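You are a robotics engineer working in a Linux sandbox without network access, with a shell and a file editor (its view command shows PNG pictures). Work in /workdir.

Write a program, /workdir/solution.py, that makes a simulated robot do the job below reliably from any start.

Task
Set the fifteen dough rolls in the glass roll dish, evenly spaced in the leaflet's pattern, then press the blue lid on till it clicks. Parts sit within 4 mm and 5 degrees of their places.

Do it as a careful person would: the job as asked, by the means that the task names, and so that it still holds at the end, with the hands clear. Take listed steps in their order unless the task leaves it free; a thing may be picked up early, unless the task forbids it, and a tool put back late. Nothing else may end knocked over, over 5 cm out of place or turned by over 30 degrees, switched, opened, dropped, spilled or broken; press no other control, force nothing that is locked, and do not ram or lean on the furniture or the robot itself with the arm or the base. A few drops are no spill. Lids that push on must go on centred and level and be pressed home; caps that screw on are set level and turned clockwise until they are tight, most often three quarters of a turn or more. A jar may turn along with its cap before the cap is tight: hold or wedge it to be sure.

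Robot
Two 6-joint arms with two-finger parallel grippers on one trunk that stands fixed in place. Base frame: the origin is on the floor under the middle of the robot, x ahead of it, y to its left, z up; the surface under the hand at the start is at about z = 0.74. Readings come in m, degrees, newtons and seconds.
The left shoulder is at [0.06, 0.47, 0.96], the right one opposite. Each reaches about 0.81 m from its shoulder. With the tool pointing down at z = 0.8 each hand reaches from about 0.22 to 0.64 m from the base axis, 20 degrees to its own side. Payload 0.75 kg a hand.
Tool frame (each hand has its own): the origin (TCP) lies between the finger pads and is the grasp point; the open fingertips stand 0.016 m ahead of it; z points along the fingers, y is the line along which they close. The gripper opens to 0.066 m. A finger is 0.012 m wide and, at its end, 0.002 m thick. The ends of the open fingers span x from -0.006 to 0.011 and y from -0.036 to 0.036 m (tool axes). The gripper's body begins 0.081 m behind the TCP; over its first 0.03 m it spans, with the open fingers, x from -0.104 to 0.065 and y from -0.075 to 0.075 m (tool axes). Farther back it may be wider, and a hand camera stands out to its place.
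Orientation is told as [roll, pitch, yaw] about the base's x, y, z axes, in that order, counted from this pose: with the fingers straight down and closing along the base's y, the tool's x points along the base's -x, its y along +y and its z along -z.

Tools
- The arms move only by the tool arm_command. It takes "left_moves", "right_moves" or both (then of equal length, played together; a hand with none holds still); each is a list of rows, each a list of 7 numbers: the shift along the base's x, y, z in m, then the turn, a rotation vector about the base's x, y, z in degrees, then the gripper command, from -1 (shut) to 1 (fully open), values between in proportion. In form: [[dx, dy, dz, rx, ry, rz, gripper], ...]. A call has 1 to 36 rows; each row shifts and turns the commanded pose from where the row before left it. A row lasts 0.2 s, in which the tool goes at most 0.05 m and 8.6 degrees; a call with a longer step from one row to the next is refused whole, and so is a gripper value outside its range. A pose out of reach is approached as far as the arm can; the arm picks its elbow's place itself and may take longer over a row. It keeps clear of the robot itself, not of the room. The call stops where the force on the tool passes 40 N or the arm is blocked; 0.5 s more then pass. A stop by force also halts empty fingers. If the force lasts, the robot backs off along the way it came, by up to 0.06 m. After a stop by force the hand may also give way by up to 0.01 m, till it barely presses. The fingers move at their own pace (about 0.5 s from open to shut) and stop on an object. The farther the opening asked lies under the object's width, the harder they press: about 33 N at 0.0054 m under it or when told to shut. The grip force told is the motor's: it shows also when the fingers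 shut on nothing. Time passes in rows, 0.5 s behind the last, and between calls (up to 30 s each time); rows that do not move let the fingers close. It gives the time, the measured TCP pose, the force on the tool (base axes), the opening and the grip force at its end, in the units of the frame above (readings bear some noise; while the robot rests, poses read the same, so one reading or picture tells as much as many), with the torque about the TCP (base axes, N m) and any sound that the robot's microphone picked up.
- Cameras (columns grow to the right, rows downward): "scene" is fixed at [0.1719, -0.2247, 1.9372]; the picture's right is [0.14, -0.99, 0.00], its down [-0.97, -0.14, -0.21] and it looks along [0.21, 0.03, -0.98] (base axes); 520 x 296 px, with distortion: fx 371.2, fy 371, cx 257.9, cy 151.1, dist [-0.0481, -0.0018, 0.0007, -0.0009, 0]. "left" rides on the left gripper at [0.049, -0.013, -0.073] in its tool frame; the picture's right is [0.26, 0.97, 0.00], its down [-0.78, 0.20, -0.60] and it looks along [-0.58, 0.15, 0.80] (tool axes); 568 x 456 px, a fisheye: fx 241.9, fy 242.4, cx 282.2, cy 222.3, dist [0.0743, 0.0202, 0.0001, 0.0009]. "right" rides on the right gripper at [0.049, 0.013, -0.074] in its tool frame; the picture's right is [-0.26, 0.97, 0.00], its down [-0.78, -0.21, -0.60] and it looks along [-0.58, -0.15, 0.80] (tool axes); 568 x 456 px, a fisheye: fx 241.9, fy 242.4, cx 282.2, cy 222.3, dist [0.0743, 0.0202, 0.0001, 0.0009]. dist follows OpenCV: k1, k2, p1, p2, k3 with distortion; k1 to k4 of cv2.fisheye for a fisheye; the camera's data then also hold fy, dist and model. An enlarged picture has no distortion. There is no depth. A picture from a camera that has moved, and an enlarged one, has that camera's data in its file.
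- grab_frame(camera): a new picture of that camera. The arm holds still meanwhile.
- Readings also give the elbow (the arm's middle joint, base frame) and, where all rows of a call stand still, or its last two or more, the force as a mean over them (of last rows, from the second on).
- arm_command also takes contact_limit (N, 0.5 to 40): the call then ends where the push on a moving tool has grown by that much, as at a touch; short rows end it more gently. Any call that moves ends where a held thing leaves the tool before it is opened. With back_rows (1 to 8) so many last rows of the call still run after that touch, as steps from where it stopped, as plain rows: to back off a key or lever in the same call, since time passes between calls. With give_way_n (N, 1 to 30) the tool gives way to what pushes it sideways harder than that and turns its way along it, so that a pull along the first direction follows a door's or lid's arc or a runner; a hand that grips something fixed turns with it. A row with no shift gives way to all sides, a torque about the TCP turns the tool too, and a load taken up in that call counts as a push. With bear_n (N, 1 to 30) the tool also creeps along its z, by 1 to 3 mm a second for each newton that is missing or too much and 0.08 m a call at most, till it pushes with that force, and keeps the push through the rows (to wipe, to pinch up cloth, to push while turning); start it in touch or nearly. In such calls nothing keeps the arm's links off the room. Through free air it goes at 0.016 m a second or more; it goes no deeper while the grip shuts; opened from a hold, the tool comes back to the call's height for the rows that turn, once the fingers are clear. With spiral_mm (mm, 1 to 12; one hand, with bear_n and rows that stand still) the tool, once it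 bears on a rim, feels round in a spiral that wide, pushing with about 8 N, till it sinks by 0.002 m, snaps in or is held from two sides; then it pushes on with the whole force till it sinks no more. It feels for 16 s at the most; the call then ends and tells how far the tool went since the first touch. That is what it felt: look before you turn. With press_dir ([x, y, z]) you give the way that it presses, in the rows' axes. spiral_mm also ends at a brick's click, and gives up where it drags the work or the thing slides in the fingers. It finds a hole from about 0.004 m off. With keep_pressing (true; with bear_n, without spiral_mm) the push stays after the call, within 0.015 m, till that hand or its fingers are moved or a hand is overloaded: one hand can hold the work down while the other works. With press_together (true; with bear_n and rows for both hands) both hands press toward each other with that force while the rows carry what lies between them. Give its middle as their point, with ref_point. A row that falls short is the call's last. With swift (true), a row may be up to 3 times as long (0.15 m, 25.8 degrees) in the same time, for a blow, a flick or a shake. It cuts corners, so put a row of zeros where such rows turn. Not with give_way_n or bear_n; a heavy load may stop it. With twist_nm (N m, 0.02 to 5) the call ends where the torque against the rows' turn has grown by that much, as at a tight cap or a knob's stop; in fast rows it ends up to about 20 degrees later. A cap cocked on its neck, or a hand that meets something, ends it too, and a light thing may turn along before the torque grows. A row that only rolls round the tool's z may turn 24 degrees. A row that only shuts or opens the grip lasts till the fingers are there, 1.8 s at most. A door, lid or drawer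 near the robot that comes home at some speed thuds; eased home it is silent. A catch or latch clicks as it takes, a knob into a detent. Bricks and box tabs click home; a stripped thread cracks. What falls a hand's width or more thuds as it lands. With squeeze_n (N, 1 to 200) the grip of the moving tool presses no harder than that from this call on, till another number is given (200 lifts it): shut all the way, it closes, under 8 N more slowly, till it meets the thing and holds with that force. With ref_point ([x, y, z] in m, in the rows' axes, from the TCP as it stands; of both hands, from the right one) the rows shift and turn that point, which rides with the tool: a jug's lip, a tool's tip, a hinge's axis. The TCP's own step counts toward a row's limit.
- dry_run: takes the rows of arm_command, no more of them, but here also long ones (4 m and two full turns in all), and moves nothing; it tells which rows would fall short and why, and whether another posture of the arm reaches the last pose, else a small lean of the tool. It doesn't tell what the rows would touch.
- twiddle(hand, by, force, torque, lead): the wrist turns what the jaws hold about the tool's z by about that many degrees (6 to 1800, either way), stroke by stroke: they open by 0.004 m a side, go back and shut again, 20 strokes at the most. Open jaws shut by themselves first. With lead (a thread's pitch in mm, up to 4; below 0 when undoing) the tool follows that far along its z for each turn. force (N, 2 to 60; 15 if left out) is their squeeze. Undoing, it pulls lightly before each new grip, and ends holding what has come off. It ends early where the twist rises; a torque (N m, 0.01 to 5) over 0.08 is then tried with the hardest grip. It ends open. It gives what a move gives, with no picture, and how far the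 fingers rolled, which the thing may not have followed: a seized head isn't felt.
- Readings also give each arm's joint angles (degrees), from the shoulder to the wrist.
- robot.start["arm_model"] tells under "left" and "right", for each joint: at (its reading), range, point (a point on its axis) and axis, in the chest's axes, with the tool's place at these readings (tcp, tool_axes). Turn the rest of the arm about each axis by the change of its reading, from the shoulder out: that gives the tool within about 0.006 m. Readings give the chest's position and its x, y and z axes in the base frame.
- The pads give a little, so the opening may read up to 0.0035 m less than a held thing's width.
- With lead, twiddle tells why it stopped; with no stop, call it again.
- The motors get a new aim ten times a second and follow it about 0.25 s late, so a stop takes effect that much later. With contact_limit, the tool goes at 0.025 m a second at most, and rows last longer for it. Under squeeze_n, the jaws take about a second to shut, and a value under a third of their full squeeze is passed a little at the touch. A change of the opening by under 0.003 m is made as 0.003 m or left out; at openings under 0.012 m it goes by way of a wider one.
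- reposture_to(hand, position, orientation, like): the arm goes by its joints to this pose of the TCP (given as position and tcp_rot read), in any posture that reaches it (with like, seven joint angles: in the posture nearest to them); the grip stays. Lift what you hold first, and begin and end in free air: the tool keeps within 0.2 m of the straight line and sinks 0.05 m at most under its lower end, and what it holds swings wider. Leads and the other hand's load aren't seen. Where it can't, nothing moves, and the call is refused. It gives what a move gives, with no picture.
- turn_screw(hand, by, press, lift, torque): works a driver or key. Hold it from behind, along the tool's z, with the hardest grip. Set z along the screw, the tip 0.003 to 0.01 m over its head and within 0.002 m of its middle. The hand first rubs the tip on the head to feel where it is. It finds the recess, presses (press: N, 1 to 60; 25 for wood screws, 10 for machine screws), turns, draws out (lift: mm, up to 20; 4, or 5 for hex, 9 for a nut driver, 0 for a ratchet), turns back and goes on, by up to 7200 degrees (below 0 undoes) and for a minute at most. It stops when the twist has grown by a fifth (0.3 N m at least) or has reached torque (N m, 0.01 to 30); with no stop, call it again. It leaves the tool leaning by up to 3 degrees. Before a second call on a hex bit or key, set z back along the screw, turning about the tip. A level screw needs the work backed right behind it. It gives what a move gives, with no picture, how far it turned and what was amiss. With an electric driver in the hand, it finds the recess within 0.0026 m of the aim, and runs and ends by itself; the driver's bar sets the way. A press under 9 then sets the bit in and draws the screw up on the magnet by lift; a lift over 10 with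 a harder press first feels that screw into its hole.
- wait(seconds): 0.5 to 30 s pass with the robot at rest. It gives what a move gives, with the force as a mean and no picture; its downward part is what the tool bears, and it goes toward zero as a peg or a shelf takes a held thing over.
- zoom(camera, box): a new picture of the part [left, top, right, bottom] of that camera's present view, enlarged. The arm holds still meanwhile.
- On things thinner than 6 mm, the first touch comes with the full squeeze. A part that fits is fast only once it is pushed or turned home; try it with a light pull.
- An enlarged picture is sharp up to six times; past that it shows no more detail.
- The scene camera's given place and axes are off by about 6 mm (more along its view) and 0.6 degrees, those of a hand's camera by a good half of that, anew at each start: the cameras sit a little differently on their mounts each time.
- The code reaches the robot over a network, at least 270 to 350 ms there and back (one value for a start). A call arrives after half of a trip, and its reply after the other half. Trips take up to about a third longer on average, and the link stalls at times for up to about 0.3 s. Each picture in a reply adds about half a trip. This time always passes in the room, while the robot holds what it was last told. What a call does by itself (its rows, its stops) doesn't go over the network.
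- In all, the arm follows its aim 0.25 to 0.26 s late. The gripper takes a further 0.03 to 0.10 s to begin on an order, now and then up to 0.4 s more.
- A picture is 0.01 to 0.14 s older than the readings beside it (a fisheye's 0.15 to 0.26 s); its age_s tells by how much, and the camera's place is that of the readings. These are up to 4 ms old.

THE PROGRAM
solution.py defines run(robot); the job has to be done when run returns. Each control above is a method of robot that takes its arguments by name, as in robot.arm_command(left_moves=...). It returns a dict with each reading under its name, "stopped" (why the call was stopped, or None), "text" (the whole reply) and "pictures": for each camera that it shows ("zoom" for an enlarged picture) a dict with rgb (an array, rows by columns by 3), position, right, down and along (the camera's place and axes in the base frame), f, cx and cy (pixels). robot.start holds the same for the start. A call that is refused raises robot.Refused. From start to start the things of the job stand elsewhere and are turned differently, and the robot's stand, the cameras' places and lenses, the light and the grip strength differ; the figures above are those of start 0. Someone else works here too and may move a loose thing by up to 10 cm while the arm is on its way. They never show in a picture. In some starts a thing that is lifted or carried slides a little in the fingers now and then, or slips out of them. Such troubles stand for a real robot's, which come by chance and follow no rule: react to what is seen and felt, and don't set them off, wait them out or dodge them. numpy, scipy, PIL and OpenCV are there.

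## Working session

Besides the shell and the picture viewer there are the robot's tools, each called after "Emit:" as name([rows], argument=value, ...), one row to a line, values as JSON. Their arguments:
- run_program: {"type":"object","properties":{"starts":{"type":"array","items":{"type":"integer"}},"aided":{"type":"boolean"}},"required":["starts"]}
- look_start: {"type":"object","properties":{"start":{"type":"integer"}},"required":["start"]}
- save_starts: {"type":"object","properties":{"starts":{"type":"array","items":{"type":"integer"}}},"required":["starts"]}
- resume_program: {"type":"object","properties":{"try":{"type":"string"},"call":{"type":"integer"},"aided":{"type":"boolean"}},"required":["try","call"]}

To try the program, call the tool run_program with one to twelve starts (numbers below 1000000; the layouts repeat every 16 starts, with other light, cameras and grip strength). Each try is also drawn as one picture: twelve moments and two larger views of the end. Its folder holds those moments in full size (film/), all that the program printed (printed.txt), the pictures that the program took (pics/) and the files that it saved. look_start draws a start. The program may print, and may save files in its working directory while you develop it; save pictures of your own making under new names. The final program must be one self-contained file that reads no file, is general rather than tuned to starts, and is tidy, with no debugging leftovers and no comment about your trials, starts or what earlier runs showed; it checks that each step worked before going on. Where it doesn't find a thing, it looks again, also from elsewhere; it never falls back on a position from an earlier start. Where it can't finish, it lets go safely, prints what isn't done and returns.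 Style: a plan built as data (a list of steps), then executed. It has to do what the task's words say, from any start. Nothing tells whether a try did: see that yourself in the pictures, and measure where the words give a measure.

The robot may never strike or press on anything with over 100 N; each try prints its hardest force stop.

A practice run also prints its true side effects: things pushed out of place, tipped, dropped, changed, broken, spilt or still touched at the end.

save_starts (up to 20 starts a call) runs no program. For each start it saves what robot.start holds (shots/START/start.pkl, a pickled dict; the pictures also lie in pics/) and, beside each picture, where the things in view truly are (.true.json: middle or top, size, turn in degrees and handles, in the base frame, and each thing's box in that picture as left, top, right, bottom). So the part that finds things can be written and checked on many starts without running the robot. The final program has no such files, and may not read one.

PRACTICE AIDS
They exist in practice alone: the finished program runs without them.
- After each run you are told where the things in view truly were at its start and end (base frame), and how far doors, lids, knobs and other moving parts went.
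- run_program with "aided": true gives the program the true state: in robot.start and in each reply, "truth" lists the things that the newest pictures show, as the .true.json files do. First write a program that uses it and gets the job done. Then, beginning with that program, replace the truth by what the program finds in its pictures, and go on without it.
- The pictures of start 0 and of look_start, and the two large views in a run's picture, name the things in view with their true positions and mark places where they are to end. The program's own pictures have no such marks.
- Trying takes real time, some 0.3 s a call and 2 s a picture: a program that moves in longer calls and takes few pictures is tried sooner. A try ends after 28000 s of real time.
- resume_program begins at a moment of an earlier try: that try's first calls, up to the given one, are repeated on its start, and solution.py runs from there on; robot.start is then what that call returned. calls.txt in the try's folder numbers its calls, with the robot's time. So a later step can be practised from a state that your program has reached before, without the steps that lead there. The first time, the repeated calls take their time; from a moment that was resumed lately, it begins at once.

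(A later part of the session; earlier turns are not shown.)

```bash
cd /workdir && cat src/p5_scene.py src/p6_plan.py
```

```text
# ----------------------------------------------------------------- leaflet

GRID = lattice(np.arange(-2, 3), np.arange(-1, 2), [0]).reshape(-1, 3)
PITCH_ON_LEAFLET = np.array([0.0531, 0.0589, 0.0])
PITCH_IN_DISH = np.array([0.058, 0.064, 0.0])


def beside_box(points, half, corner=0.0):
    """How far points lie outside of a rectangle with round corners, seen from above."""
    beyond = np.abs(points[..., :2]) - half + corner
    return distance(np.maximum(beyond, 0), 0) + np.minimum(beyond.max(-1), 0) - corner


def leaflet_plane(points):
    """The plane in which most of the points above the back of the table lie."""
    points = points[np.all((points > [0.5, -0.8, 0.8]) & (points < [1.0, 0.5, 1.05]), axis=1)]
    if len(points) < 20:
        raise Trouble("the leaflet was not seen")
    triples = points[np.random.default_rng(0).integers(len(points), size=(400, 3))]
    normals = unit(np.cross(triples[:, 1] - triples[:, 0], triples[:, 2] - triples[:, 0]))
    near = np.abs(np.einsum("kij,kj->ki", points - triples[:, :1], normals)) < 0.003
    points = points[near[np.argmax(near.sum(1) * (np.abs(normals[:, 0]) > 0.5))]]
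    normal = np.linalg.svd(points - points.mean(0), full_matrices=False)[2][2]
    normal *= -np.sign(normal[0])
    right = unit(np.cross(UP, normal))
    return Placement(np.c_[right, np.cross(normal, right), normal], points.mean(0))


def read_leaflet(views, points):
    """The leaflet's placement, at the middle of its drawing, and the kind that it shows at each GRID place."""
    plane, cell = leaflet_plane(points), 0.0015
    sheet = plane.world(lattice(np.arange(-250, 251) * cell, np.arange(-200, 201) * cell, [0])[:, :, 0])
    total, weight = 0.0, 1e-6
    for view in views:
        tone, seen = view.sample(view.tone, sheet)
        sight = view.position - sheet
        worth = (seen * np.maximum(unit(sight) @ plane.axes[:, 2], 0) / distance(sight, 0))[..., None] ** 4
        total, weight = total + tone * worth, weight + worth
    picture = np.float32(total / weight)

    def from_discs(spots):
        return distance(spots[..., None, :], GRID * PITCH_ON_LEAFLET)

    spots = lattice(np.arange(-105, 106) * cell, np.arange(-75, 76) * cell, [0])[:, :, 0]
    lines = np.minimum(np.abs(beside_box(spots, [0.145, 0.099], 0.03)), np.abs(from_discs(spots).min(-1) - 0.02))
    ink = np.tanh((cv2.GaussianBlur(picture[..., 2], (0, 0), 3) - picture[..., 2]) / 0.05)
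    match = cv2.matchTemplate(ink, np.float32(np.exp(-(lines / 0.002) ** 2)), cv2.TM_CCOEFF_NORMED)
    if match.max() < 0.3:
        raise Trouble("the leaflet's drawing was not made out")
    row, column = np.unravel_index(match.argmax(), match.shape)
    drawing, kinds = picture[row:row + spots.shape[0], column:column + spots.shape[1]], []
    for gaps in np.moveaxis(from_discs(spots), -1, 0):
        red, green, _ = np.median(drawing[gaps < 0.012], 0) - np.median(drawing[np.abs(gaps - 0.028) < 0.003], 0)
        kinds.append("white" if green > -0.3 else "rye" if red - green > 0.2 else "poppy")
    return Placement(plane.axes, sheet[row + 105, column + 75]), kinds


# ------------------------------------------------------------------- scene

# Brightness, red over green, green over blue (all against the grey table) and speckle.
LOOKS = {"white": [(0.69, 0.05, 0.19, 0.02)], "rye": [(0.06, 0.26, 0.26, 0.02)], "poppy": [(0.10, 0.06, 0.09, 0.10)]}
LOOKS_SPREAD = np.array([0.15, 0.05, 0.05, 0.025])


def appearance(views, centre):
    """How a roll at this centre looks, in the terms of LOOKS, in the views that show it best."""
    table = lattice(np.arange(0.22, 0.66, 0.01), np.arange(-0.7, 0.4, 0.01), [TABLE])[:, :, 0]
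    looks = []
    for view in sorted(views, key=lambda view: distance(centre, view.position) - unit(view.position - centre)[2]):
        disc = centre + facing(view, centre, 24)[0] * np.linspace(0.004, 0.018, 6)[:, None, None]
        tone, seen = view.sample(view.tone, disc)
        if seen.mean() > 0.6 and len(looks) < 3:
            ground, shown = view.sample(view.tone, table)
            ground = ground[shown & (distance(table, view.position) < 0.5)]
            greyest = np.argsort(np.ptp(ground, axis=1))[:len(ground) // 2 + 1]
            red, green, blue = tone[seen].mean(0) - np.median(ground[greyest], axis=0)
            grain = 0.003 * view.focal[0] / distance(centre, view.position)
            speckle = np.abs(view.tone[..., 1] - cv2.GaussianBlur(view.tone[..., 1], (0, 0), grain))
            looks.append([green, red - green, green - blue, view.sample(speckle, disc)[0][seen].mean()])
    return np.median(looks, axis=0) if looks else np.full(4, 9.0)


def unlikeness(look, kind):
    return distance((look - np.array(LOOKS[kind])) / LOOKS_SPREAD, 0).min()


@dataclass(eq=False)
class Roll:
    kind: str
    centre: np.ndarray
    axis: np.ndarray


class Scene:
    """All that lies on the table, as found in a set of views."""

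    DISH_OPENING = [0.159, 0.1075]
    STAND_FRONT, STAND_TOP = 0.18, 0.833
    TOLERANCE = 0.0024

    def __init__(self, views, points):
        self.leaflet, self.pattern = read_leaflet(views, points)
        self.board = self.located("board", BOARD.find(views, BOARD_TOP))
        self.dish = self.located("dish", DISH.find(views, DISH_RIM))
        self.lid = self.located("lid", LID.find(views, TABLE))
        self.rolls = []

    @staticmethod
    def located(name, fit):
        if fit[1] < 0.4 or fit[2] < 0.2:
            raise Trouble(f"the {name} was not found")
        return fit[0]

    def find_rolls(self, views):
        """Take the best round things for the rolls, with as many of each kind as the pattern has."""
        self.rolls, found, costs = [], [], []
        fits = [fit_roll(views, fit_roll(views, centre)[0]) for centre in roll_candidates(views, 45)]
        for centre, match, rings in sorted(fits, key=lambda fit: -fit[1] * min(fit[2], 3)):
            if match > 0.14 and rings > 1 and centre[2] > self.ground(centre) + FOOT - 0.0035 and all(
                    distance(centre, other) > 0.035 for other in found):
                look = appearance(views, centre)
                unlike = np.array([unlikeness(look, kind) for kind in self.pattern])
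                if not self.upright(centre):  # the underside of a roll does not tell its kind
                    unlike = unlike.min() + 0.05 * unlike
                found.append(centre)
                costs.append(np.minimum(unlike - 10 * match, 4))
        for row, column in zip(*linear_sum_assignment(np.reshape(costs, (-1, len(self.pattern))))):
            if costs[row][column] < 4:
                self.rolls.append(Roll(self.pattern[column], found[row], UP))
        for roll in self.rolls:
            if not self.upright(roll.centre):
                roll.axis = fit_axis(views, roll.centre, np.radians(55 if self.lies_free(roll) else 10))
                roll.centre = fit_roll(views, roll.centre, axis=roll.axis)[0]

    def place(self, number):
        """Where the centre of the roll with this number in the pattern belongs; the leaflet's right is -y."""
        way = -np.sign(self.dish.axes[1, 0])
        return self.dish.world(way * GRID[number] * PITCH_IN_DISH + UP * (FOOT - DISH_DEPTH))

    def off_place(self, roll, number):
        return distance(roll.centre[:2], self.place(number)[:2])

    def settled(self):
        """The rolls that sit as they should, by their numbers in the pattern."""
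        return {number: roll for number, kind in enumerate(self.pattern) for roll in self.rolls
                if roll.kind == kind and self.upright(roll.centre) and self.off_place(roll, number) < self.TOLERANCE}

    def vacant(self, roll):
        """The numbers of the places for this roll's kind at which no other roll is in the way."""
        return [number for number, kind in enumerate(self.pattern) if kind == roll.kind
                and all(self.off_place(other, number) > 0.048 for other in self.rolls if other is not roll)]

    def in_dish(self, points):
        return beside_box(self.dish.local(points), self.DISH_OPENING) < 0

    def ground(self, points):
        """The height of what a roll would stand on: the table, the board or the dish's floor."""
        sag = np.interp(points[..., 1], [self.dish.middle[1], self.board.middle[1]], [self.dish.middle[2] - DISH_RIM, 0])
        floor = points[..., 2] - self.dish.local(points)[..., 2] - DISH_DEPTH
        on_board = beside_box(self.board.local(points), BOARD.half) < 0
        return np.select([self.in_dish(points), on_board], [floor, BOARD_TOP], TABLE + sag)

    def upright(self, centre):
        """Only on its flat foot does a roll have its centre so low."""
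        return abs(centre[2] - self.ground(centre) - FOOT) < 0.0035

    def lies_free(self, roll):
        """Whether a roll has nothing to lean on; such a roll is either upright or tipped over far."""
        by_the_board = -0.012 < beside_box(self.board.local(roll.centre), BOARD.half) < 0.026
        return not by_the_board and self.clearance(roll.centre + UP * 0.006, but=roll) > 0.027

    def clearance(self, points, but=None):
        """How far points are from everything but one roll or the lid; the ground counts as 6 mm lower than it is."""
        def block(beside, above):
            return np.where((beside > 0) & (above > 0), np.hypot(beside, above), np.maximum(beside, above))

        board, dish, lid, card = (thing.local(points) for thing in (self.board, self.dish, self.lid, self.leaflet))
        hollow = 0.31 * np.minimum(dish[..., 2], 0) - beside_box(dish, self.DISH_OPENING, 0.032)
        gaps = [points[..., 2] - self.ground(points) + 0.006,
                block(beside_box(board, BOARD.half), board[..., 2] + 0.006),
                block(np.maximum(beside_box(dish, DISH.half, 0.06), hollow), dish[..., 2]),
                block(beside_box(card - [0.055, -0.16, 0], [0.215, 0.305]), card[..., 2] - 0.002),
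                block(points[..., 0] - self.STAND_FRONT, points[..., 2] - self.STAND_TOP)]
        if but is not self.lid:
            gaps += [block(beside_box(lid, LID.half, 0.06), lid[..., 2] - 0.027),
                     block(beside_box(lid, [0.048, 0.007]), lid[..., 2] - 0.052)]
        return np.min(gaps + [distance(points, roll.centre) - RADIUS for roll in self.rolls if roll is not but], axis=0)


# ------------------------------------------------------------------- grips

HELD = np.array([0.001, 0.0, 0.0095])  # a held roll's centre in the tool frame
TAKING, LEAVING = 0.056, 0.047  # the fingers' openings as they come to a roll and as they leave it
HOVER, NEAR = 0.085, 0.04
LEANS = np.radians(np.arange(-42, 43, 7))
WRIST_TURNS = np.radians(np.arange(-160, 161, 10))
FIN = np.array([0.0, 0.0, 0.05])  # where the lid is held, in its own frame

Grip = namedtuple("Grip", "cost pose")


def hand_points(opening):
    """Points on the fingers, the gripper's body and the camera, in the tool frame."""
    body = lattice(np.linspace(-0.104, 0.075, 7), np.linspace(-0.075, 0.075, 6), [-0.081])
    camera = lattice([0.035, 0.075], [-0.03, 0.0, 0.03], [-0.06])
    return np.vstack([part.reshape(-1, 3) for part in (finger_slices(opening), body, camera)])


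def holding(grip, centre, held=HELD):
    """The pose, turned as `grip` is, that puts a held roll's centre at this point."""
    return np.r_[centre - attitude(grip) @ held, grip[3:]]


def rated_grips(scene, arm, roll, centre, opening, penalty=None):
    """For each of LEANS, the cost and the pose of the best grip on a roll there; the fingers close level."""
    way, points, rated = centre - arm.shoulder, hand_points(opening), []
    spins = np.arctan2(way[1], way[0]) + WRIST_TURNS
    for lean in LEANS:
        poses = [holding(np.r_[centre, -lean * np.sin(spin), lean * np.cos(spin), spin], centre) for spin in spins]
        poses, axes = np.array(poses), np.array([attitude(pose) for pose in poses])
        stretch = distance(poses[:, :3] - 0.2 * axes[:, :, 2], arm.shoulder)
        room = scene.clearance(poses[:, None, :3] + points @ axes.swapaxes(1, 2), but=roll).min(1)
        costs = ((np.maximum(0.014 - room, 0) / 0.004) ** 2 + (np.maximum(stretch - 0.55, 0) / 0.025) ** 2
                 + (lean / 0.45) ** 2 + (WRIST_TURNS / 4) ** 2 + (penalty(axes) if penalty else 0))
        usable = (index for index in np.argsort(costs) if room[index] > 0 and stretch[index] < 0.59
                  and arm.reaches(poses[index]) and arm.reaches(shifted(poses[index], UP * HOVER)))
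        best = next(usable, None)
        rated.append(Grip(np.inf, None) if best is None else Grip(costs[best], poses[best]))
    return rated


def cheapest(grips):
    return min(grips, key=lambda grip: grip.cost)


def upright_carry(scene, arm, roll, goal):
    """The cheapest pair of grips, both with the same lean, to take a roll and to leave it at the goal."""
    return min(zip(rated_grips(scene, arm, roll, roll.centre, TAKING), rated_grips(scene, arm, roll, goal, LEAVING)),
               key=lambda pair: pair[0].cost + pair[1].cost)


def righting_grip(scene, arm, roll, passed):
    """The best grip from which a roll can be set on its foot; `passed` maps this hand's frame to the setting hand's."""
    def penalty(axes):
        gripped = roll.axis @ axes
        x, y, z = (gripped @ passed.T).T
        beyond_lean = np.maximum(np.abs(np.arctan2(x, -z)) - np.radians(21), 0)
        tilt = np.arccos(np.sqrt(1 - y ** 2) * np.cos(beyond_lean))
        return (tilt / 0.2) ** 2 + (gripped[:, 1] / 0.4) ** 4

    return cheapest(rated_grips(scene, arm, roll, roll.centre, TAKING, penalty))


def setting_grip(scene, arm, goal):
    """The best grip in which to leave the held roll on its foot at the goal."""
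    def penalty(axes):
        return (np.arccos(np.clip(axes[:, 2] @ arm.load_axis, -1, 1)) / 0.2) ** 2

    return cheapest(rated_grips(scene, arm, arm.load, goal, LEAVING, penalty))


def free_spot(scene, roll, arms):
    """A roomy spot on the board for a roll's centre, as well within the reach of these arms as may be."""
    spots = scene.board.world(lattice(np.linspace(-0.15, 0.15, 31), np.linspace(-0.085, 0.085, 18), [0]).reshape(-1, 3))
    spots[:, 2] = BOARD_TOP + FOOT
    apart = np.min([distance(spots, other.centre) if other is not roll else 1 + 0 * spots[:, 0]
                    for other in scene.rolls], axis=0)
    inside = -beside_box(scene.board.local(spots), BOARD.half)
    stretch = np.max([distance(spots[:, :2], arm.shoulder[:2]) for arm in arms], axis=0)
    shortfalls = [(0.085 - apart) / 0.012, (0.06 - inside) / 0.03, (stretch - 0.53) / 0.04, (0.32 - spots[:, 0]) / 0.06]
    return spots[np.argmin((np.maximum(shortfalls, 0) ** 2).sum(0) + 1000 * (apart < 0.055))]


def lid_grip(lid):
    """The pose that takes the lid by the middle of its fin."""
    return np.r_[lid.world(FIN), 0.0, 0.0, (lid.yaw + np.radians(60)) % np.pi - np.radians(60)]
```

```bash
cd /workdir && cat src/p7_job.py; cat dev/wrap.py; cat dev/build.sh
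```

```text
# --------------------------------------------------------------------- job

# Poses of the left hand, in metres and degrees; the right hand's are their mirror images.
PARK = (0.32, 0.5, 1.0, 0, 0, 0)
SWEEP = [(0.34, 0.20, 1.00, 0, 20, 0), (0.30, 0.30, 0.93, -20, -15, -30), (0.43, 0.28, 0.95, -15, 0, -55),
         (0.47, 0.22, 0.98, 10, -18, 10), (0.44, 0.12, 0.91, -10, -15, -20), (0.33, 0.08, 0.94, 15, 0, 35),
         (0.36, 0.12, 0.97, -15, 10, -90), (0.31, 0.15, 0.96, 0, 8, -130), (0.40, 0.34, 1.00, -5, 18, -15)]
SWEEP_RIGHT_END = [(0.42, 0.42, 0.97, 0, -15, -15), (0.44, 0.60, 1.02, 0, 15, 15), (0.44, 0.68, 1.00, 0, 10, -60)]
BEFORE_GIVING, GIVING = (0.39, 0.15, 0.93, 0, 0, 0), (0.39, 0.01, 0.93, -90, 0, 0)
BEFORE_RECEIVING, RECEIVING = (0.39, 0.22, 0.95, 0, 0, 90), (0.39, 0.01, 0.93, -90, 0, 90)
# Poses of the right hand from the middle of the dish's rim.
OVER_DISH = [(0.03, 0.10, 0.12, 0, 15, 0), (0.0, 0.05, 0.11, 0, 0, 100), (0.0, -0.05, 0.11, 0, 0, -80),
             (0.03, -0.10, 0.12, 0, 15, 0)]
ROLL_GRIP, LID_GRIP = 3, 200
LID_SEAT = -0.011  # the height of the closed lid's skirt over the dish's rim
LID_TURNING_X = 0.41
DROP = 0.001


def mirrored(arm, pose):
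    return in_degrees(*np.multiply(pose, [1, arm.side, 1, arm.side, 1, arm.side]))


class Job:
    """The steps of the job, and what is known between them."""

    def __init__(self, robot):
        self.left, self.right = self.arms = [Arm(robot, hand) for hand in ("left", "right")]
        self.scene, self.surveys, self.lid_in_hand = None, 0, None

    # ---- getting about

    def other(self, arm):
        return self.right if arm is self.left else self.left

    def travel(self, arm, *poses, load=np.zeros((0, 3))):
        """Go through the poses, as low as keeps the hand and the points of its load clear of everything."""
        self.park(self.other(arm))
        points = np.vstack([hand_points(arm.opening), load])
        for height in np.arange(0.84, 0.97, 0.01):
            path = np.array([arm.pose(), *poses])
            path[:, 2] = np.maximum(path[:, 2], height)
            between = np.linspace(path[:-1], path[1:], 14).reshape(-1, 6)
            swept = np.array([pose[:3] + points @ attitude(pose).T for pose in between])
            if self.scene.clearance(swept, but=arm.load).min() > 0.015:
                break
        arm.move(*path, poses[-1])

    @staticmethod
    def park(arm):
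        """Draw the hand back, upward or, if it lies level, along its fingers, and take it off to its side."""
        pose, parked = arm.pose(), mirrored(arm, PARK)
        if distance(pose[:3], parked[:3]) > 0.03:
            fingers = attitude(pose)[:, 2]
            back = shifted(pose, UP * max(0.9 - pose[2], 0) - 0.07 * fingers * (fingers[2] > -0.5))
            arm.move(*[back][:arm.joints_at(back, arm.joints) is not None], parked)

    @staticmethod
    def views_from(arm, poses):
        """Pictures from those of the poses that the hand reaches."""
        views = []
        for pose in filter(arm.reaches, poses):
            arm.move(pose, rest=2)
            views.append(arm.look())
        return views

    # ---- looking

    def survey(self):
        """Look the table over with both hands, each time from a little elsewhere, and find everything on it."""
        self.surveys += 1
        elsewhere, views = np.random.default_rng(self.surveys), []
        for arm, sweep in (self.left, SWEEP), (self.right, SWEEP + SWEEP_RIGHT_END):
            self.park(self.other(arm))
            self.park(arm)
            arm.opening = OPEN
            changes = elsewhere.uniform(-1, 1, (len(sweep), 6)) * [0.02, 0.02, 0.0, 4, 4, 15] * (self.surveys > 1)
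            views += self.views_from(arm, [mirrored(arm, pose) for pose in sweep + changes])
        scene = Scene(views, calibrate(self.arms, views))
        scene.find_rolls(views + self.look_over_dish(scene))
        self.scene = scene

    def look_over_dish(self, scene):
        views = self.views_from(self.right, [shifted(in_degrees(*pose), scene.dish.middle) for pose in OVER_DISH])
        scene.dish = scene.located("dish", DISH.fit(views, scene.dish, rise=0.002, tilt=0.003))
        return views

    def see_dish(self, view):
        """Make sure that the dish is where it was."""
        return DISH.fit([view], self.scene.dish)

    def see_roll(self, view, roll, search=0.008, rise=0.0002):
        centre, match, rings = fit_roll([view], roll.centre, search, rise, roll.axis)
        if match < 0.06 or not truly_there(centre):
            raise Trouble(f"a {roll.kind} roll is not where it was")
        roll.centre = centre

    def see_held(self, view):
        """Where the held roll's centre is in the tool frame."""
        self.check_hold(view.arm)
        axis = view.tool_axes @ view.arm.load_axis
        centre = fit_roll([view], view.tool_point + view.tool_axes @ HELD, 0.003, 0.003, axis)[0]
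        centre = view.position + (centre - view.position) * 0.984
        return (centre - view.tool_point) @ view.tool_axes * [1, 0, 1]

    def see_lid(self, views, lid, **freedom):
        return self.scene.located("lid", LID.fit(views, lid, **freedom))

    # ---- handling a roll

    @staticmethod
    def holds(arm):
        return 0.03 < arm.width < 0.047 if isinstance(arm.load, Roll) else 0.01 < arm.width < 0.02

    def check_hold(self, arm):
        if not self.holds(arm):
            raise Trouble(f"the {arm.hand} hand has lost its hold")

    def close_in(self, arm, roll, grip, away, rise):
        """From HOVER away, come up to a roll, looking twice on the way, and grip it gently."""
        self.see_roll(arm.look(), roll, max(0.008, rise), rise)
        pose = holding(grip, roll.centre + away * NEAR)
        arm.move(pose, pace=0.015)
        arm.trim(pose[:3], across=0.002, upright=0.004)
        self.see_roll(arm.look(), roll, 0.005, rise / 2)
        pose = holding(grip, roll.centre)
        arm.move(shifted(pose, away * 0.002), pace=0.012)
        arm.trim(pose[:3], across=0.0015, upright=0.002)
        arm.load, arm.load_axis = roll, roll.axis @ arm.tool()[0]
        arm.set_fingers(0.0, squeeze_n=ROLL_GRIP)
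        self.check_hold(arm)

    def take(self, arm, roll, grip):
        if self.scene.upright(roll.centre):
            roll.centre[2] = self.scene.ground(roll.centre) + FOOT
        arm.opening = TAKING
        self.travel(arm, holding(grip, roll.centre + UP * HOVER))
        self.close_in(arm, roll, grip, UP, rise=0.0002)
        arm.move(holding(grip, roll.centre + UP * HOVER), pace=0.015)
        self.check_hold(arm)

    def leave(self, arm, grip, goal, drop=DROP):
        """Lower the held roll till its centre is `drop` above the goal, and let it go."""
        self.travel(arm, holding(grip, goal + UP * HOVER))
        view, precise = arm.look(), self.scene.in_dish(goal)
        held = self.see_held(view)
        if precise:
            self.see_dish(view)
        for height, across, upright in (NEAR, 0.0015, 0.004), (drop, 0.0007 if precise else 0.002, 0.001):
            pose = holding(grip, goal + UP * height, held)
            arm.move(shifted(pose, UP * 0.002), pace=0.012)
            arm.trim(pose[:3], across, upright)
        if precise:
            arm.trim(holding(grip, goal + UP * drop, self.see_held(arm.look()))[:3], upright=0.002)
        self.check_hold(arm)
        arm.load.centre, arm.load.axis, arm.load = goal.copy(), UP, None
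        arm.set_fingers(arm.width + 0.009)
        arm.move(shifted(pose, UP * HOVER), pace=0.015)

    def put_on_board(self, arm):
        """Set the held roll down on a free spot of the board, where the right hand gets at it well."""
        if attitude(arm.pose())[2, 2] > -0.5:
            arm.move(mirrored(arm, BEFORE_RECEIVING))
        spot = free_spot(self.scene, arm.load, [arm, self.right])
        grip = setting_grip(self.scene, arm, spot).pose
        if grip is None or self.scene.clearance(spot + UP * 0.01, but=arm.load) < RADIUS:
            raise Trouble(f"the {arm.hand} hand finds no room on the board")
        tilt = np.arccos(min(attitude(grip)[2] @ arm.load_axis, 1.0))
        lowest = RADIUS * np.sin(min(np.arcsin(FOOT / RADIUS) + tilt, np.pi / 2))
        self.leave(arm, grip, spot, (lowest if self.scene.upright(arm.load.centre) else RADIUS) - FOOT + DROP)

    def pass_on(self, giver):
        """Pass the held roll to the other hand, which faces this one, so that it is turned over."""
        roll, receiver = giver.load, self.other(giver)
        self.travel(giver, mirrored(giver, BEFORE_GIVING))
        giver.move(mirrored(giver, GIVING), rest=2)
        self.check_hold(giver)
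        axes, point = giver.tool()
        roll.centre, roll.axis = point + axes @ HELD, axes @ giver.load_axis
        grip, receiver.opening = mirrored(receiver, RECEIVING), OPEN
        away = -attitude(grip)[:, 2]
        receiver.move(mirrored(receiver, BEFORE_RECEIVING), holding(grip, roll.centre + away * HOVER), rest=2)
        self.close_in(receiver, roll, grip, away, rise=0.012)
        giver.load = None
        giver.set_fingers(OPEN)
        self.park(giver)

    def set_aside(self, roll):
        """Stand a roll on the board, by way of the other hand if it lies upside down; say if that was done."""
        options = []
        for arm in self.arms:
            other = self.other(arm)
            passed = attitude(mirrored(other, RECEIVING)).T @ attitude(mirrored(arm, GIVING))
            options.append((righting_grip(self.scene, arm, roll, np.eye(3)), arm, arm))
            if roll.axis[2] < 0.3:
                options.append((righting_grip(self.scene, arm, roll, passed), arm, other))
        grip, taker, setter = min(options, key=lambda option: option[0].cost)
        if grip.pose is None:
            return False
        self.take(taker, roll, grip.pose)
        if setter is not taker:
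            self.pass_on(taker)
        self.put_on_board(setter)
        return True

    def carry_to_place(self, roll, limit):
        """Bring a roll to a vacant place of its kind, if that costs less than the limit; say if that was done."""
        scene, arm = self.scene, self.right
        numbers = scene.vacant(roll)
        for number in sorted(numbers, key=lambda number: (scene.off_place(roll, number) > 0.03, -abs(GRID[number]).sum())):
            taking, leaving = upright_carry(scene, arm, roll, scene.place(number))
            if taking.cost + leaving.cost < limit:
                self.take(arm, roll, taking.pose)
                self.leave(arm, leaving.pose, scene.place(number))
                self.see_roll(arm.look(), roll)
                return True
        return False

    def advance(self, roll):
        """Do for this roll what it needs next; say if there was a way."""
        upright = self.scene.upright(roll.centre)
        if upright and self.carry_to_place(roll, 30 if self.scene.in_dish(roll.centre) else 9):
            return True
        if not self.set_aside(roll):
            return upright and self.carry_to_place(roll, np.inf)
        if upright:
            self.carry_to_place(roll, np.inf)
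        else:
            self.survey()
        return True

    # ---- the steps of the plan

    def set_rolls(self, count):
        """Set rolls, those next at hand first, till so many places of the pattern are filled."""
        for _ in range(MOVES_PER_STEP):
            scene = self.scene
            settled = scene.settled().values()
            if len(settled) >= count:
                return
            loose = sorted((roll for roll in scene.rolls if roll not in settled), key=lambda roll: (
                not scene.in_dish(roll.centre), not scene.upright(roll.centre), distance(roll.centre, self.right.shoulder)))
            if not any(self.advance(roll) for roll in loose):
                raise Trouble("neither hand gets at the rolls that are left" if loose else "a roll is missing")
        raise Trouble("the rolls do not come to rest at their places")

    def check_pattern(self):
        """Measure all rolls in the dish from several sides, and set anew those that are off."""
        for _ in range(4):
            self.park(self.left)
            self.travel(self.right, shifted(in_degrees(*OVER_DISH[0]), self.scene.dish.middle))
            views = self.look_over_dish(self.scene)
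            for roll in self.scene.rolls:
                roll.centre, match, _ = fit_roll(views, roll.centre)
                look = appearance(views, roll.centre)
                if match < 0.1 or min(LOOKS, key=lambda kind: unlikeness(look, kind)) != roll.kind:
                    raise Trouble(f"a {roll.kind} roll is not at its place")
            if len(self.scene.settled()) == len(GRID):
                return
            self.set_rolls(len(GRID))
        raise Trouble("the rolls do not stay at their places")

    def take_lid(self):
        """Grip the lid by its fin, lift it a little and see how it sits in the hand."""
        scene, arm = self.scene, self.right
        arm.opening = 0.05
        grip = lid_grip(scene.lid)
        self.travel(arm, shifted(grip, UP * HOVER))
        for height in NEAR, 0.0:
            scene.lid = self.see_lid([arm.look()], scene.lid)
            grip = lid_grip(scene.lid)
            arm.move(shifted(grip, UP * (height + 0.002)), pace=0.012)
            arm.trim(grip[:3] + UP * height, across=0.001, upright=0.0015)
        arm.load = scene.lid
        arm.set_fingers(0.0, squeeze_n=LID_GRIP)
        self.check_hold(arm)
        axes, point = arm.tool()
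        self.lid_in_hand = Placement(axes.T @ scene.lid.axes, (scene.lid.middle - point) @ axes)
        arm.move(shifted(grip, UP * 0.012), pace=0.006)
        self.see_held_lid()

    def see_held_lid(self):
        arm = self.right
        self.check_hold(arm)
        tool = Placement(*arm.tool())
        lid = Placement(tool.axes @ self.lid_in_hand.axes, tool.world(self.lid_in_hand.middle))
        lid = self.see_lid([arm.look()], lid, rise=0.003, tilt=0.02)
        self.lid_in_hand = Placement(tool.axes.T @ lid.axes, tool.local(lid.middle))

    def holding_lid(self, lid):
        """The pose nearest the present one that gives the held lid this placement, either way round."""
        spin = self.right.pose()[5]
        poses = []
        for half_turn in 0.0, np.pi:
            axes = lid.axes @ turn(UP * half_turn) @ self.lid_in_hand.axes.T
            poses.append(pose_of(axes, lid.middle - axes @ self.lid_in_hand.middle, spin))
        return min(poses, key=lambda pose: abs(pose[5] - spin) + abs(pose[5] - np.pi / 4) / 2)

    def carry_lid(self, goal):
        """Bring the lid to rest at the goal; it turns in the open, between the robot's stand and the leaflet."""
        arm, start = self.right, self.right.pose()
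        end = shifted(self.holding_lid(goal), UP * 0.03)
        turning = np.array([start, end])
        turning[:, :3] = LID_TURNING_X, min(start[1], end[1]), min(start[2], end[2])
        outline = self.lid_in_hand.world(np.vstack([LID.points * scale for scale in (1, 0.5)]))
        self.travel(arm, *turning, end, load=outline)
        self.see_held_lid()
        pose = self.holding_lid(goal)
        for height in 0.016, 0.012:
            arm.move(shifted(pose, UP * (height + 0.002)), pace=0.006)
            arm.trim(pose[:3] + UP * height)
        arm.move(pose, pace=0.004, rest=3)

    def set_lid(self):
        """Lay the lid on the dish, centred and level."""
        arm, dish = self.right, self.scene.dish
        seat = Placement(dish.axes, dish.world(UP * LID_SEAT))
        arm.heard = ""
        self.carry_lid(seat)
        self.check_hold(arm)
        if arm.tool()[1][2] > self.holding_lid(seat)[2] + 0.007:
            raise Trouble("the lid does not go over the dish's rim")

    def press_lid(self):
        """Press on the lid's fin, harder each time, till it clicks, and let it go."""
        arm = self.right
        for force in 14, 22, 30:
            if "snap" not in arm.heard:
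                arm.send([arm.order] * 10, bear_n=force)
        if "snap" not in arm.heard:
            raise Trouble("the lid does not click")
        self.let_go(arm)

    @staticmethod
    def let_go(arm):
        arm.load = None
        arm.set_fingers(min(arm.width + 0.03, OPEN))
        arm.move(shifted(arm.pose(), UP * HOVER), pace=0.015)

    def check_lid(self):
        """See that the lid sits home on the dish, and take the hands away."""
        scene = self.scene
        views = self.views_from(self.right, [shifted(in_degrees(*pose), scene.dish.middle + UP * 0.05) for pose in OVER_DISH])
        lid = self.see_lid(views, Placement(scene.dish.axes, scene.dish.world(UP * LID_SEAT)), rise=0.003, tilt=0.02)
        print("lid", scene.dish.local(lid.middle), np.degrees(turn_vector(scene.dish.axes.T @ lid.axes)))
        self.park(self.right)

    # ---- after a trouble

    def put_down(self):
        """Set down whatever is still held: a roll on the board, the lid where it was."""
        for arm in self.arms:
            if arm.load is None:
                continue
            if not self.holds(arm) or arm.load is self.other(arm).load and self.holds(self.other(arm)):
                arm.load = None
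                arm.set_fingers(TAKING)
            elif isinstance(arm.load, Roll):
                self.park(self.other(arm))
                self.put_on_board(arm)
            else:
                arm.move(shifted(arm.pose(), UP * 0.015), pace=0.005)
                self.carry_lid(self.scene.lid)
                self.let_go(arm)


MOVES_PER_STEP = 8
TROUBLES = 10


def run(robot):
    job = Job(robot)
    plan = [("look the table over", job.survey),
            *((f"set roll {count}", partial(job.set_rolls, count)) for count in range(1, len(GRID) + 1)),
            ("check the pattern", job.check_pattern),
            ("take the lid", job.take_lid),
            ("lay the lid on the dish", job.set_lid),
            ("press the lid home", job.press_lid),
            ("check the lid", job.check_lid)]
    for _ in range(TROUBLES):
        try:
            for name, step in [("put down what is held", job.put_down)] + plan:
                step()
            return
        except Trouble as trouble:
            print(f"{name}: {trouble}")

import pickle, time as _time, traceback
class _Log:
    def __init__(s, robot):
        s._r=robot; s.start=robot.start; s.Refused=robot.Refused; s.log=[('start',{},s._strip(robot.start))]; s.truth=robot.start.get('truth'); s.notes=[]
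    def _strip(s,o):
        o=dict(o); o['pictures']={c:{k:v for k,v in p.items() if k!='rgb'} for c,p in o.get('pictures',{}).items()}; return o
    def __getattr__(s,name):
        def call(**k):
            o=getattr(s._r,name)(**k); s.log.append((name,k,s._strip(o))); s.truth=o.get('truth',s.truth)
            if o.get('stopped'): _say(f'   [call {len(s.log)-1} {name} stopped: {o["stopped"]}]')
            extra=[l for l in o['text'].split('\n') if not l.startswith(('left_','right_','chest','time_s','left joints','right joints','taken'))]
            if name=='arm_command' and extra: _say(f'   [call {len(s.log)-1}]',extra)
            return o
        return call
_R=[None]; _T=open('trace.txt','w')
def _say(*a): print(*a,file=_T,flush=True)
_print=print
def print(*a,**k):
    if 'file' not in k: _print(f'[{len(_R[0].log)-1}]',*a,file=_T,flush=True); _print(f'[{len(_R[0].log)-1}]',*a)
    else: _print(*a,**k)
def _plain(x):
    if isinstance(x,Arm): return x.hand
    if isinstance(x,View): return 'view'
    if isinstance(x,(Roll,Placement,Scene)): return {k:_plain(v) for k,v in x.__dict__.items()}
    if isinstance(x,np.ndarray): return x.copy()
    if isinstance(x,(list,tuple)): return [_plain(v) for v in x]
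    return x
def _spy(cls,name):
    f=getattr(cls,name,None)
    if f is None: return
    def g(self,*a,**k):
        r=_R[0]; note=dict(name=name,n0=len(r.log)-1,args=_plain(a),kw=_plain(list(k.items()))); r.notes.append(note)
        try: out=f(self,*a,**k); note['out']=_plain(out); return out
        except Trouble as t: note['trouble']=str(t); raise
        finally:
            note.update(n1=len(r.log)-1,after=_plain(a))
            if cls is Job and self.scene is not None:
                note['dish']=_plain(self.scene.dish)
                if name in('survey','check_pattern'): note['scene']=_plain(self.scene); note['cal']={x.hand:(x.offsets,x.mount,x.stand) for x in self.arms}
            if cls is Arm: note['tool']=self.tool(); note['hand']=self.hand
    setattr(cls,name,g)
for _n in ('survey','see_dish','see_roll','see_held','take','leave','set_aside','carry_to_place','put_down','put_on_board','pass_on','check_pattern','take_lid','set_lid','press_lid','see_lid','check_lid','close_in'): _spy(Job,_n)
_spy(Arm,'trim')
def truly_there(c):
    return min(distance(np.array(t['centre'])[:2],c[:2]) for t in _R[0].truth if 'dough' in t['name'])<0.02 or c[2]>0.85
_run=run
def run(robot):
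    np.set_printoptions(precision=4,suppress=True,linewidth=200)
    r=_R[0]=_Log(robot); t=_time.process_time()
    try: _run(r)
    except Exception: print(traceback.format_exc())
    finally: pickle.dump(r.log,open('log.pkl','wb')); pickle.dump(r.notes,open('notes.pkl','wb')); _print(f'calls {len(r.log)} cpu {_time.process_time()-t:.0f}s')
#!/bin/bash
cd /workdir; cat src/p*.py "$@" dev/wrap.py > solution.py; python3 -m py_compile solution.py && python3 -m pyflakes solution.py 2>/dev/null | head
```

```bash
cd /workdir && cat dev/dry.py dev/sv.py dev/an.py dev/mk.py dev/pl.py dev/t16.py dev/ov.py; ls runs
```

```text
# offline: plan all transfers on the recorded scenes
import sys,time; sys.path.insert(0,'dev')
from t14 import *
SC=scenes(); runs=sorted(glob.glob('runs/007_*'))
for sc,run in zip(SC,runs):
    if [a for a in sys.argv[1:] if a!='-v'] and run[-2:] not in sys.argv: continue
    L,arms,V=settled(run); sc.find_rolls(V); job=object.__new__(S.Job); job.arms=job.left,job.right=[arms['left'],arms['right']]; job.scene=sc; log=[]
    def take(arm,roll,grip): arm.load=roll; arm.load_axis=roll.axis@S.attitude(grip); log.append('%s%s(%.2f,%.2f)%s %.0f/%.0fmm'%(arm.hand[0].upper(),roll.kind[0],*roll.centre[:2],' TILT%.0f'%np.degrees(np.arccos(roll.axis[2])) if roll.axis[2]<1 else '',lean(grip),room(sc,grip,S.TAKING,roll)))
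    def leave(arm,grip,goal,drop=0): roll=arm.load; roll.centre=goal.copy(); roll.axis=S.UP; log[-1]+='>%s %.0f/%.0fmm t%.0f'%('dish' if sc.in_dish(goal) else '(%.2f,%.2f)'%tuple(goal[:2]),lean(grip),room(sc,grip,S.LEAVING,roll),np.degrees(np.arccos(min(1,S.attitude(grip)[2]@arm.load_axis))))
    def pass_on(g): o=job.other(g); o.load=g.load; o.load_axis=S.attitude(S.mirrored(o,S.RECEIVING)).T@S.attitude(S.mirrored(g,S.GIVING))@g.load_axis; log[-1]+=' PASS'
    job.take,job.leave,job.pass_on=take,leave,pass_on; job.survey=job.see_dish=job.see_roll=lambda *a:None; job.right.look=job.left.look=lambda:None; t=time.time()
    try:
        for n in range(15): job.set_rolls(n+1)
    except S.Trouble as e: log.append('!! '+str(e))
    print(run[-7:],len(log),'%.0fs'%(time.time()-t),len(sc.settled()),[l for l in log if 'TILT' in l or '!' in l],flush=True)
    if '-v' in sys.argv: print('   '+' | '.join(log))
# compare each survey's rolls with the truth
import sys; sys.path.insert(0,'dev')
from an import *
def truth_between(L,a,b):
    T={}
    for k in range(a,b+1):
        if L[k][0]=='grab_frame':
            for t in truth_rolls(L[k][2].get('truth',[])): T[tuple(np.round(t['c'][:2],3))]=t
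    return list(T.values())
def frame_of(T,rolls):
    T=np.array([t['c'] for t in T]); C=np.array([r['centre'] for r in rolls]); A=T[[np.argmin(S.distance(T,c)) for c in C]]; w=1/(1+(S.distance(A,C)/0.015)**4)
    for _ in range(5):
        ma,mc=np.average(A,0,w),np.average(C,0,w); R=Ro.align_vectors(C-mc,A-ma,weights=w)[0].as_matrix(); sh=mc-R@ma; w=1/(1+(np.linalg.norm(A@R.T+sh-C,axis=1)/0.0015)**2)
    return lambda c:R@c+sh
def scene_of(s):
    sc=object.__new__(S.Scene)
    for k,v in s.items(): setattr(sc,k,S.Placement(**v) if isinstance(v,dict) else [S.Roll(**{'axis':S.UP,**r}) for r in v] if k=='rolls' else v)
    return sc
def compare(sc,T):
    f=frame_of(T,[r.__dict__ for r in sc.rolls]); out=[]; errs=[]
    for t in T:
        r=min(sc.rolls,key=lambda r:S.distance(r.centre,f(t['c']))); e=S.distance(r.centre,f(t['c']))
        if e>0.015: out.append(f"MISSED {t['kind']} {t['c'].round(3)} tilt {t['tilt']}"); continue
        errs.append(e)
        if e>0.003 or (r.kind!=t['kind'] and t['tilt']<45) or sc.upright(r.centre)!=(t['tilt']<10): out.append(f"{t['kind']}->{r.kind} {t['c'].round(3)} tilt {t['tilt']} up {sc.upright(r.centre)} err {mm(r.centre-f(t['c']))}")
    for r in sc.rolls:
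        if min(S.distance(r.centre,f(t['c'])) for t in T)>0.015: out.append(f"FALSE {r.kind} {r.centre.round(3)}")
    return out,errs
if __name__=='__main__':
  for run in sys.argv[1:]:
    L=pickle.load(open(run+'/log.pkl','rb')); N=notes(run); good=0
    for n in N:
        if n['name']=='survey':
            if 'trouble' in n: print(run,n['n0'],'!!',n['trouble']); continue
            T=truth_between(L,n['n0'],n['n1']); sc=scene_of(n['scene']); out,errs=compare(sc,T)
            if out: print(run[5:],n['n0'],len(T),len(sc.rolls),'; '.join(out))
            else: good+=1
    print(run,'clean surveys',good)
import sys; sys.path.insert(0,'dev')
from lib import *
def notes(run): return pickle.load(open(run+'/notes.pkl','rb'))
class Lazy:
    """views by call number, with the calibration valid at their time, made on demand"""
    def __init__(s,run,L,N):
        s.L=L; s.cals=[(n['n0'],n['cal']) for n in N if 'cal' in n and n['name']=='survey']; rb=types.SimpleNamespace(start=L[0][2]); s.arms={h:S.Arm(rb,h) for h in('left','right')}; s.files={}; s.cache={}
        files=[f for f in sorted(glob.glob(f'{run}/pics/*.png'),key=lambda f:int(os.path.basename(f).split('_')[0])) if not os.path.basename(f).startswith('000')]
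        for n,(nm,k,o) in enumerate(L):
            for c in (o.get('pictures',{}) if n else []): s.files[n,c]=files.pop(0)
    def arm(s,h,n):
        import copy
        a=copy.copy(s.arms[h]); m=n
        while 'left_position' not in s.L[m][2]: m-=1
        a.read(s.L[m][2]); a.offsets,a.mount,a.stand=[c for n0,c in s.cals if n0<n][-1][h]; return a
    def between(s,a,b): return [s[n] for n in range(a+1,b+1) if s.L[n][0]=='grab_frame']
    def __getitem__(s,n):
        if n not in s.cache:
            if len(s.cache)>60: s.cache.clear()
            c=s.L[n][1]['camera']; p=dict(s.L[n][2]['pictures'][c]); p['rgb']=cv2.imread(s.files[n,c])[...,::-1].copy(); v=s.cache[n]=S.View(p,s.arm(c,n)); v.n=n; v.truth=s.L[n][2].get('truth')
        return s.cache[n]
def views(run):
    L=pickle.load(open(run+'/log.pkl','rb')); N=notes(run); V=Lazy(run,L,N); return L,N,V.arms,V
def truth_at(L,n):
    while 'truth' not in L[n][2]: n-=1
    return L[n][2]['truth']
def mm(x): return ' '.join('%.1f'%(1000*a) for a in x)
if __name__=='__main__':
    run=sys.argv[1]; L=pickle.load(open(run+'/log.pkl','rb')); N=notes(run); a,b=(int(sys.argv[2]),int(sys.argv[3])) if len(sys.argv)>3 else (0,1e9)
    for n in N:
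        if not a<=n['n0']<=b: continue
        k=n['name']; s=f"{n['n0']}-{n['n1']} {k} "
        if k=='trim': s='      '+s+n['hand'][0]+' err '+mm(n['tool'][1]-n['args'][0])
        elif k=='see_roll': s='    '+s+n['args'][1]['kind']+' moved '+mm(n['after'][1]['centre']-n['args'][1]['centre'])
        elif k=='see_held': s='    '+s+mm(n.get('out',[]))
        elif k=='see_dish': s='    '+s+mm(n['dish']['middle'])+' %.2f'%np.degrees(np.arctan2(n['dish']['axes'][1,0],n['dish']['axes'][0,0]))
        elif k=='take': s='  '+s+f"{n['args'][0]} {n['args'][1]['kind']} {n['args'][1]['centre'].round(3)} {np.degrees(n['args'][2][3:]).round()}"
        elif k=='leave': s='  '+s+f"{n['args'][0]} {np.degrees(n['args'][1][3:]).round()} -> {n['args'][2].round(3)}"
        if '-s' in sys.argv and s.startswith('   ') and 'trouble' not in n: continue
        print(s,'!! '+n['trouble'] if 'trouble' in n else '')
# collect survey data sets: (run, n0, n1)
import sys; sys.path.insert(0,'dev')
from sv import *
def surveys(pat,pick=None):
    for run in sorted(glob.glob(pat)):
        L,N,arms,V=views(run)
        for k,n in enumerate([n for n in N if n['name']=='survey' and 'trouble' not in n]):
            if pick and not pick(run,k,n): continue
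            T=truth_between(L,n['n0'],n['n1']); f=frame_of(T,n['scene']['rolls'])
            for t in T: t['p']=f(t['c'])
            yield types.SimpleNamespace(run=run,n=n['n0'],V=V.between(n['n0'],n['n1']),T=T,scene=scene_of(n['scene']))
def old():
    from t14 import scenes
    for run,sc in zip(sorted(glob.glob('runs/007_*')),scenes()):
        d=dataset(run)[0]; d.n=0; d.scene=sc; yield d
import sys; sys.path.insert(0,'dev')
from an import *
def frame(L,N,n):
    """truth -> my frame, from the last survey before n"""
    s=[x for x in N if 'scene' in x and x['n1']<=n][-1]; T={}
    for k in range(s['n0'],s['n1']+1):
        for t in truth_rolls(L[k][2].get('truth',[])): T[tuple(np.round(t['c'][:2],2))]=t['c']
    T=np.array(list(T.values())); C=np.array([r['centre'] for r in s['scene']['rolls']]); A=T[[np.argmin(S.distance(T,c)) for c in C]]; w=np.ones(len(A))
    for _ in range(5):
        ma,mc=np.average(A,0,w),np.average(C,0,w); R=Ro.align_vectors(C-mc,A-ma,weights=w)[0].as_matrix(); sh=mc-R@ma; w=1/(1+(np.linalg.norm(A@R.T+sh-C,axis=1)/0.0015)**2)
    return lambda c:R@c+sh
def near(L,n,f,p):
    T=truth_rolls(L[n][2]['truth']); t=min(T,key=lambda t:S.distance(f(t['c']),p)); return f(t['c']),t
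if __name__=='__main__':
  for run in sys.argv[1:]:
    L,N,arms,V=views(run)
    for n in N:
        if n['name']=='leave' and 'trouble' not in n:
            hs=[x for x in N if x['name']=='see_held' and n['n0']<=x['n0']<=n['n1']]; sr=[x for x in N if x['name']=='see_roll' and x['n0']==n['n1']+1]
            if len(hs)<2 or not sr: continue
            f=frame(L,N,n['n0']); g=n['after'][3]; v=V[hs[-1]['n0']]; est=v.tool_point+v.tool_axes@hs[-1]['out']; A=S.turn(S.UP*n['args'][2][5])
            c1,t1=near(L,v.n,f,g); c2,t2=near(L,sr[0]['n0'],f,g); a=arms[n['args'][0]]; cal=[x['cal'] for x in N if 'cal' in x and x['n1']<=n['n0']][-1][a.hand]; a.offsets,a.mount,a.stand=cal
            a.read([o for _,_,o in L[:n['n1']-1] if 'left_width' in o][-1]); p0=a.tool()[1]; a.read(L[n['n1']-1][2]); p1=a.tool()[1]
            print(run[-7:],n['n0'],t1['kind'][0],np.degrees(n['args'][2][3:]).round(),'held',mm(hs[-1]['out'][[0,2]]),'| true-est',mm((c1-est)@A),'tilt',t1['tilt'],'| release',mm((c2-c1)@A),'tcp',mm((p1-p0)@A),'| end',mm(((c2-g)@A)[:2]),'seen-true',mm(((sr[0]['after'][1]['centre']-c2)@A)[:2]))
import sys; sys.path.insert(0,'dev')
from pl import *
rng=np.random.default_rng(0); T={};F={}; rad={}
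for run in sys.argv[1:]:
    L,N,arms,V=views(run)
    for n in N:
        if n['name']!='see_roll': continue
        v=V[n['n0']]; f=frame(L,N,n['n0']); c,t=near(L,v.n,f,n['args'][1]['centre']); kind=n['args'][1]['kind']; all_=[f(x['c']) for x in truth_rolls(L[v.n][2]['truth'])]
        if t['kind']!=kind or t['tilt']>3: continue
        def ev(q):
            cc,m,r=S.fit_roll([v],q,0.008,0.0002); look=S.appearance([v],cc); return cc,[m,S.unlikeness(look,kind),r]+list(look)
        cc,e=ev(c+np.r_[rng.uniform(-.003,.003,2),0]); T.setdefault(kind,[]).append(e+[S.distance(cc,c)*1000])
        E,nn,_=S.roll_edges([v],cc,0.004); o=E.steps[E.strengths.argmax(1)]-S.roll_reach(nn[:,2]); rad.setdefault(kind,[]).append(np.mean(np.clip(o,-.0015,.0015))*1000)
        for _ in range(6):
            ang=rng.uniform(0,6.3); q=c+rng.uniform(0.015,0.06)*np.array([np.cos(ang),np.sin(ang),0]); cc,e=ev(q)
            if min(S.distance(cc,u) for u in all_)>0.005 and e[2]>0.7: F.setdefault(kind,[]).append(e)
im=np.full((500,1500,3),255,np.uint8)
for k,kind in enumerate(T):
    t=np.array(T[kind]); f=np.array(F[kind]); print(kind,len(t),'radius off',np.percentile(rad[kind],[10,50,90]).round(2),'\n true',np.percentile(t,[0,50,100],axis=0).T.round(2).tolist(),'\n false',len(f),np.percentile(f,[0,50,100],axis=0).T.round(2).tolist()[:3])
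    for A,col in((f,(255,0,0)),(t,(0,150,0))):
        for e in A: cv2.circle(im,(500*k+int(e[0]*500)+20,490-int(min(e[1],12)*40)),2,col,-1)
    cv2.putText(im,kind,(500*k+300,20),0,0.7,(0,0,0),2)
    for x in np.arange(0,0.9,0.1): cv2.line(im,(500*k+20+int(x*500),490),(500*k+20+int(x*500),480),(0,0,0))
    for y in range(12): cv2.line(im,(500*k+10,490-40*y),(500*k+20,490-40*y),(0,0,0))
show('a',im)
import sys; sys.path.insert(0,'dev')
from an import *
def overlay(v,N):
    im=v.rgb.copy(); im[v.clear==0]=(im[v.clear==0]*0.75).astype(np.uint8)
    d=[n for n in N if 'dish' in n and n['n1']<=v.n]
    if d:
        P=S.Placement(**d[-1]['dish'])
        for p in v.project(P.world(S.DISH.points[::2])): cv2.circle(im,tuple(p.round().astype(int).tolist()),1,(0,255,255),-1)
    for n in N:
        cs=[]
        if n['n0']==v.n and n['name']=='see_roll': cs=[(n['args'][1]['centre'],(255,0,0)),(n['after'][1]['centre'],(0,255,0))]
        if n['n0']==v.n and n['name']=='see_held' and 'out' in n: cs=[(v.tool_point+v.tool_axes@n['out'],(0,255,0))]
        for c,col in cs:
            r,s=S.facing(v,c,24); t=S.RADIUS/S.distance(c,v.position)
            for p in v.project(c+S.RADIUS*(r*np.sqrt(1-t*t)-t*s)): cv2.circle(im,tuple(p.round().astype(int).tolist()),1,col,-1)
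    cv2.putText(im,str(v.n),(5,20),0,0.7,(255,255,0),2); return im
if __name__=='__main__':
    L,N,arms,V=views(sys.argv[1]); show('a',tile([overlay(V[int(n)],N) for n in sys.argv[2:]],3))
002_start1
003_start0
004_start0
004_start14
005_start3
005_start4
006_start3
007_start32
007_start33
007_start34
007_start37
007_start38
007_start39
007_start40
007_start41
007_start42
007_start43
007_start44
007_start45
008_start2
008_start8
009_start14
010_start14
010_start2
010_start5
010_start8
```

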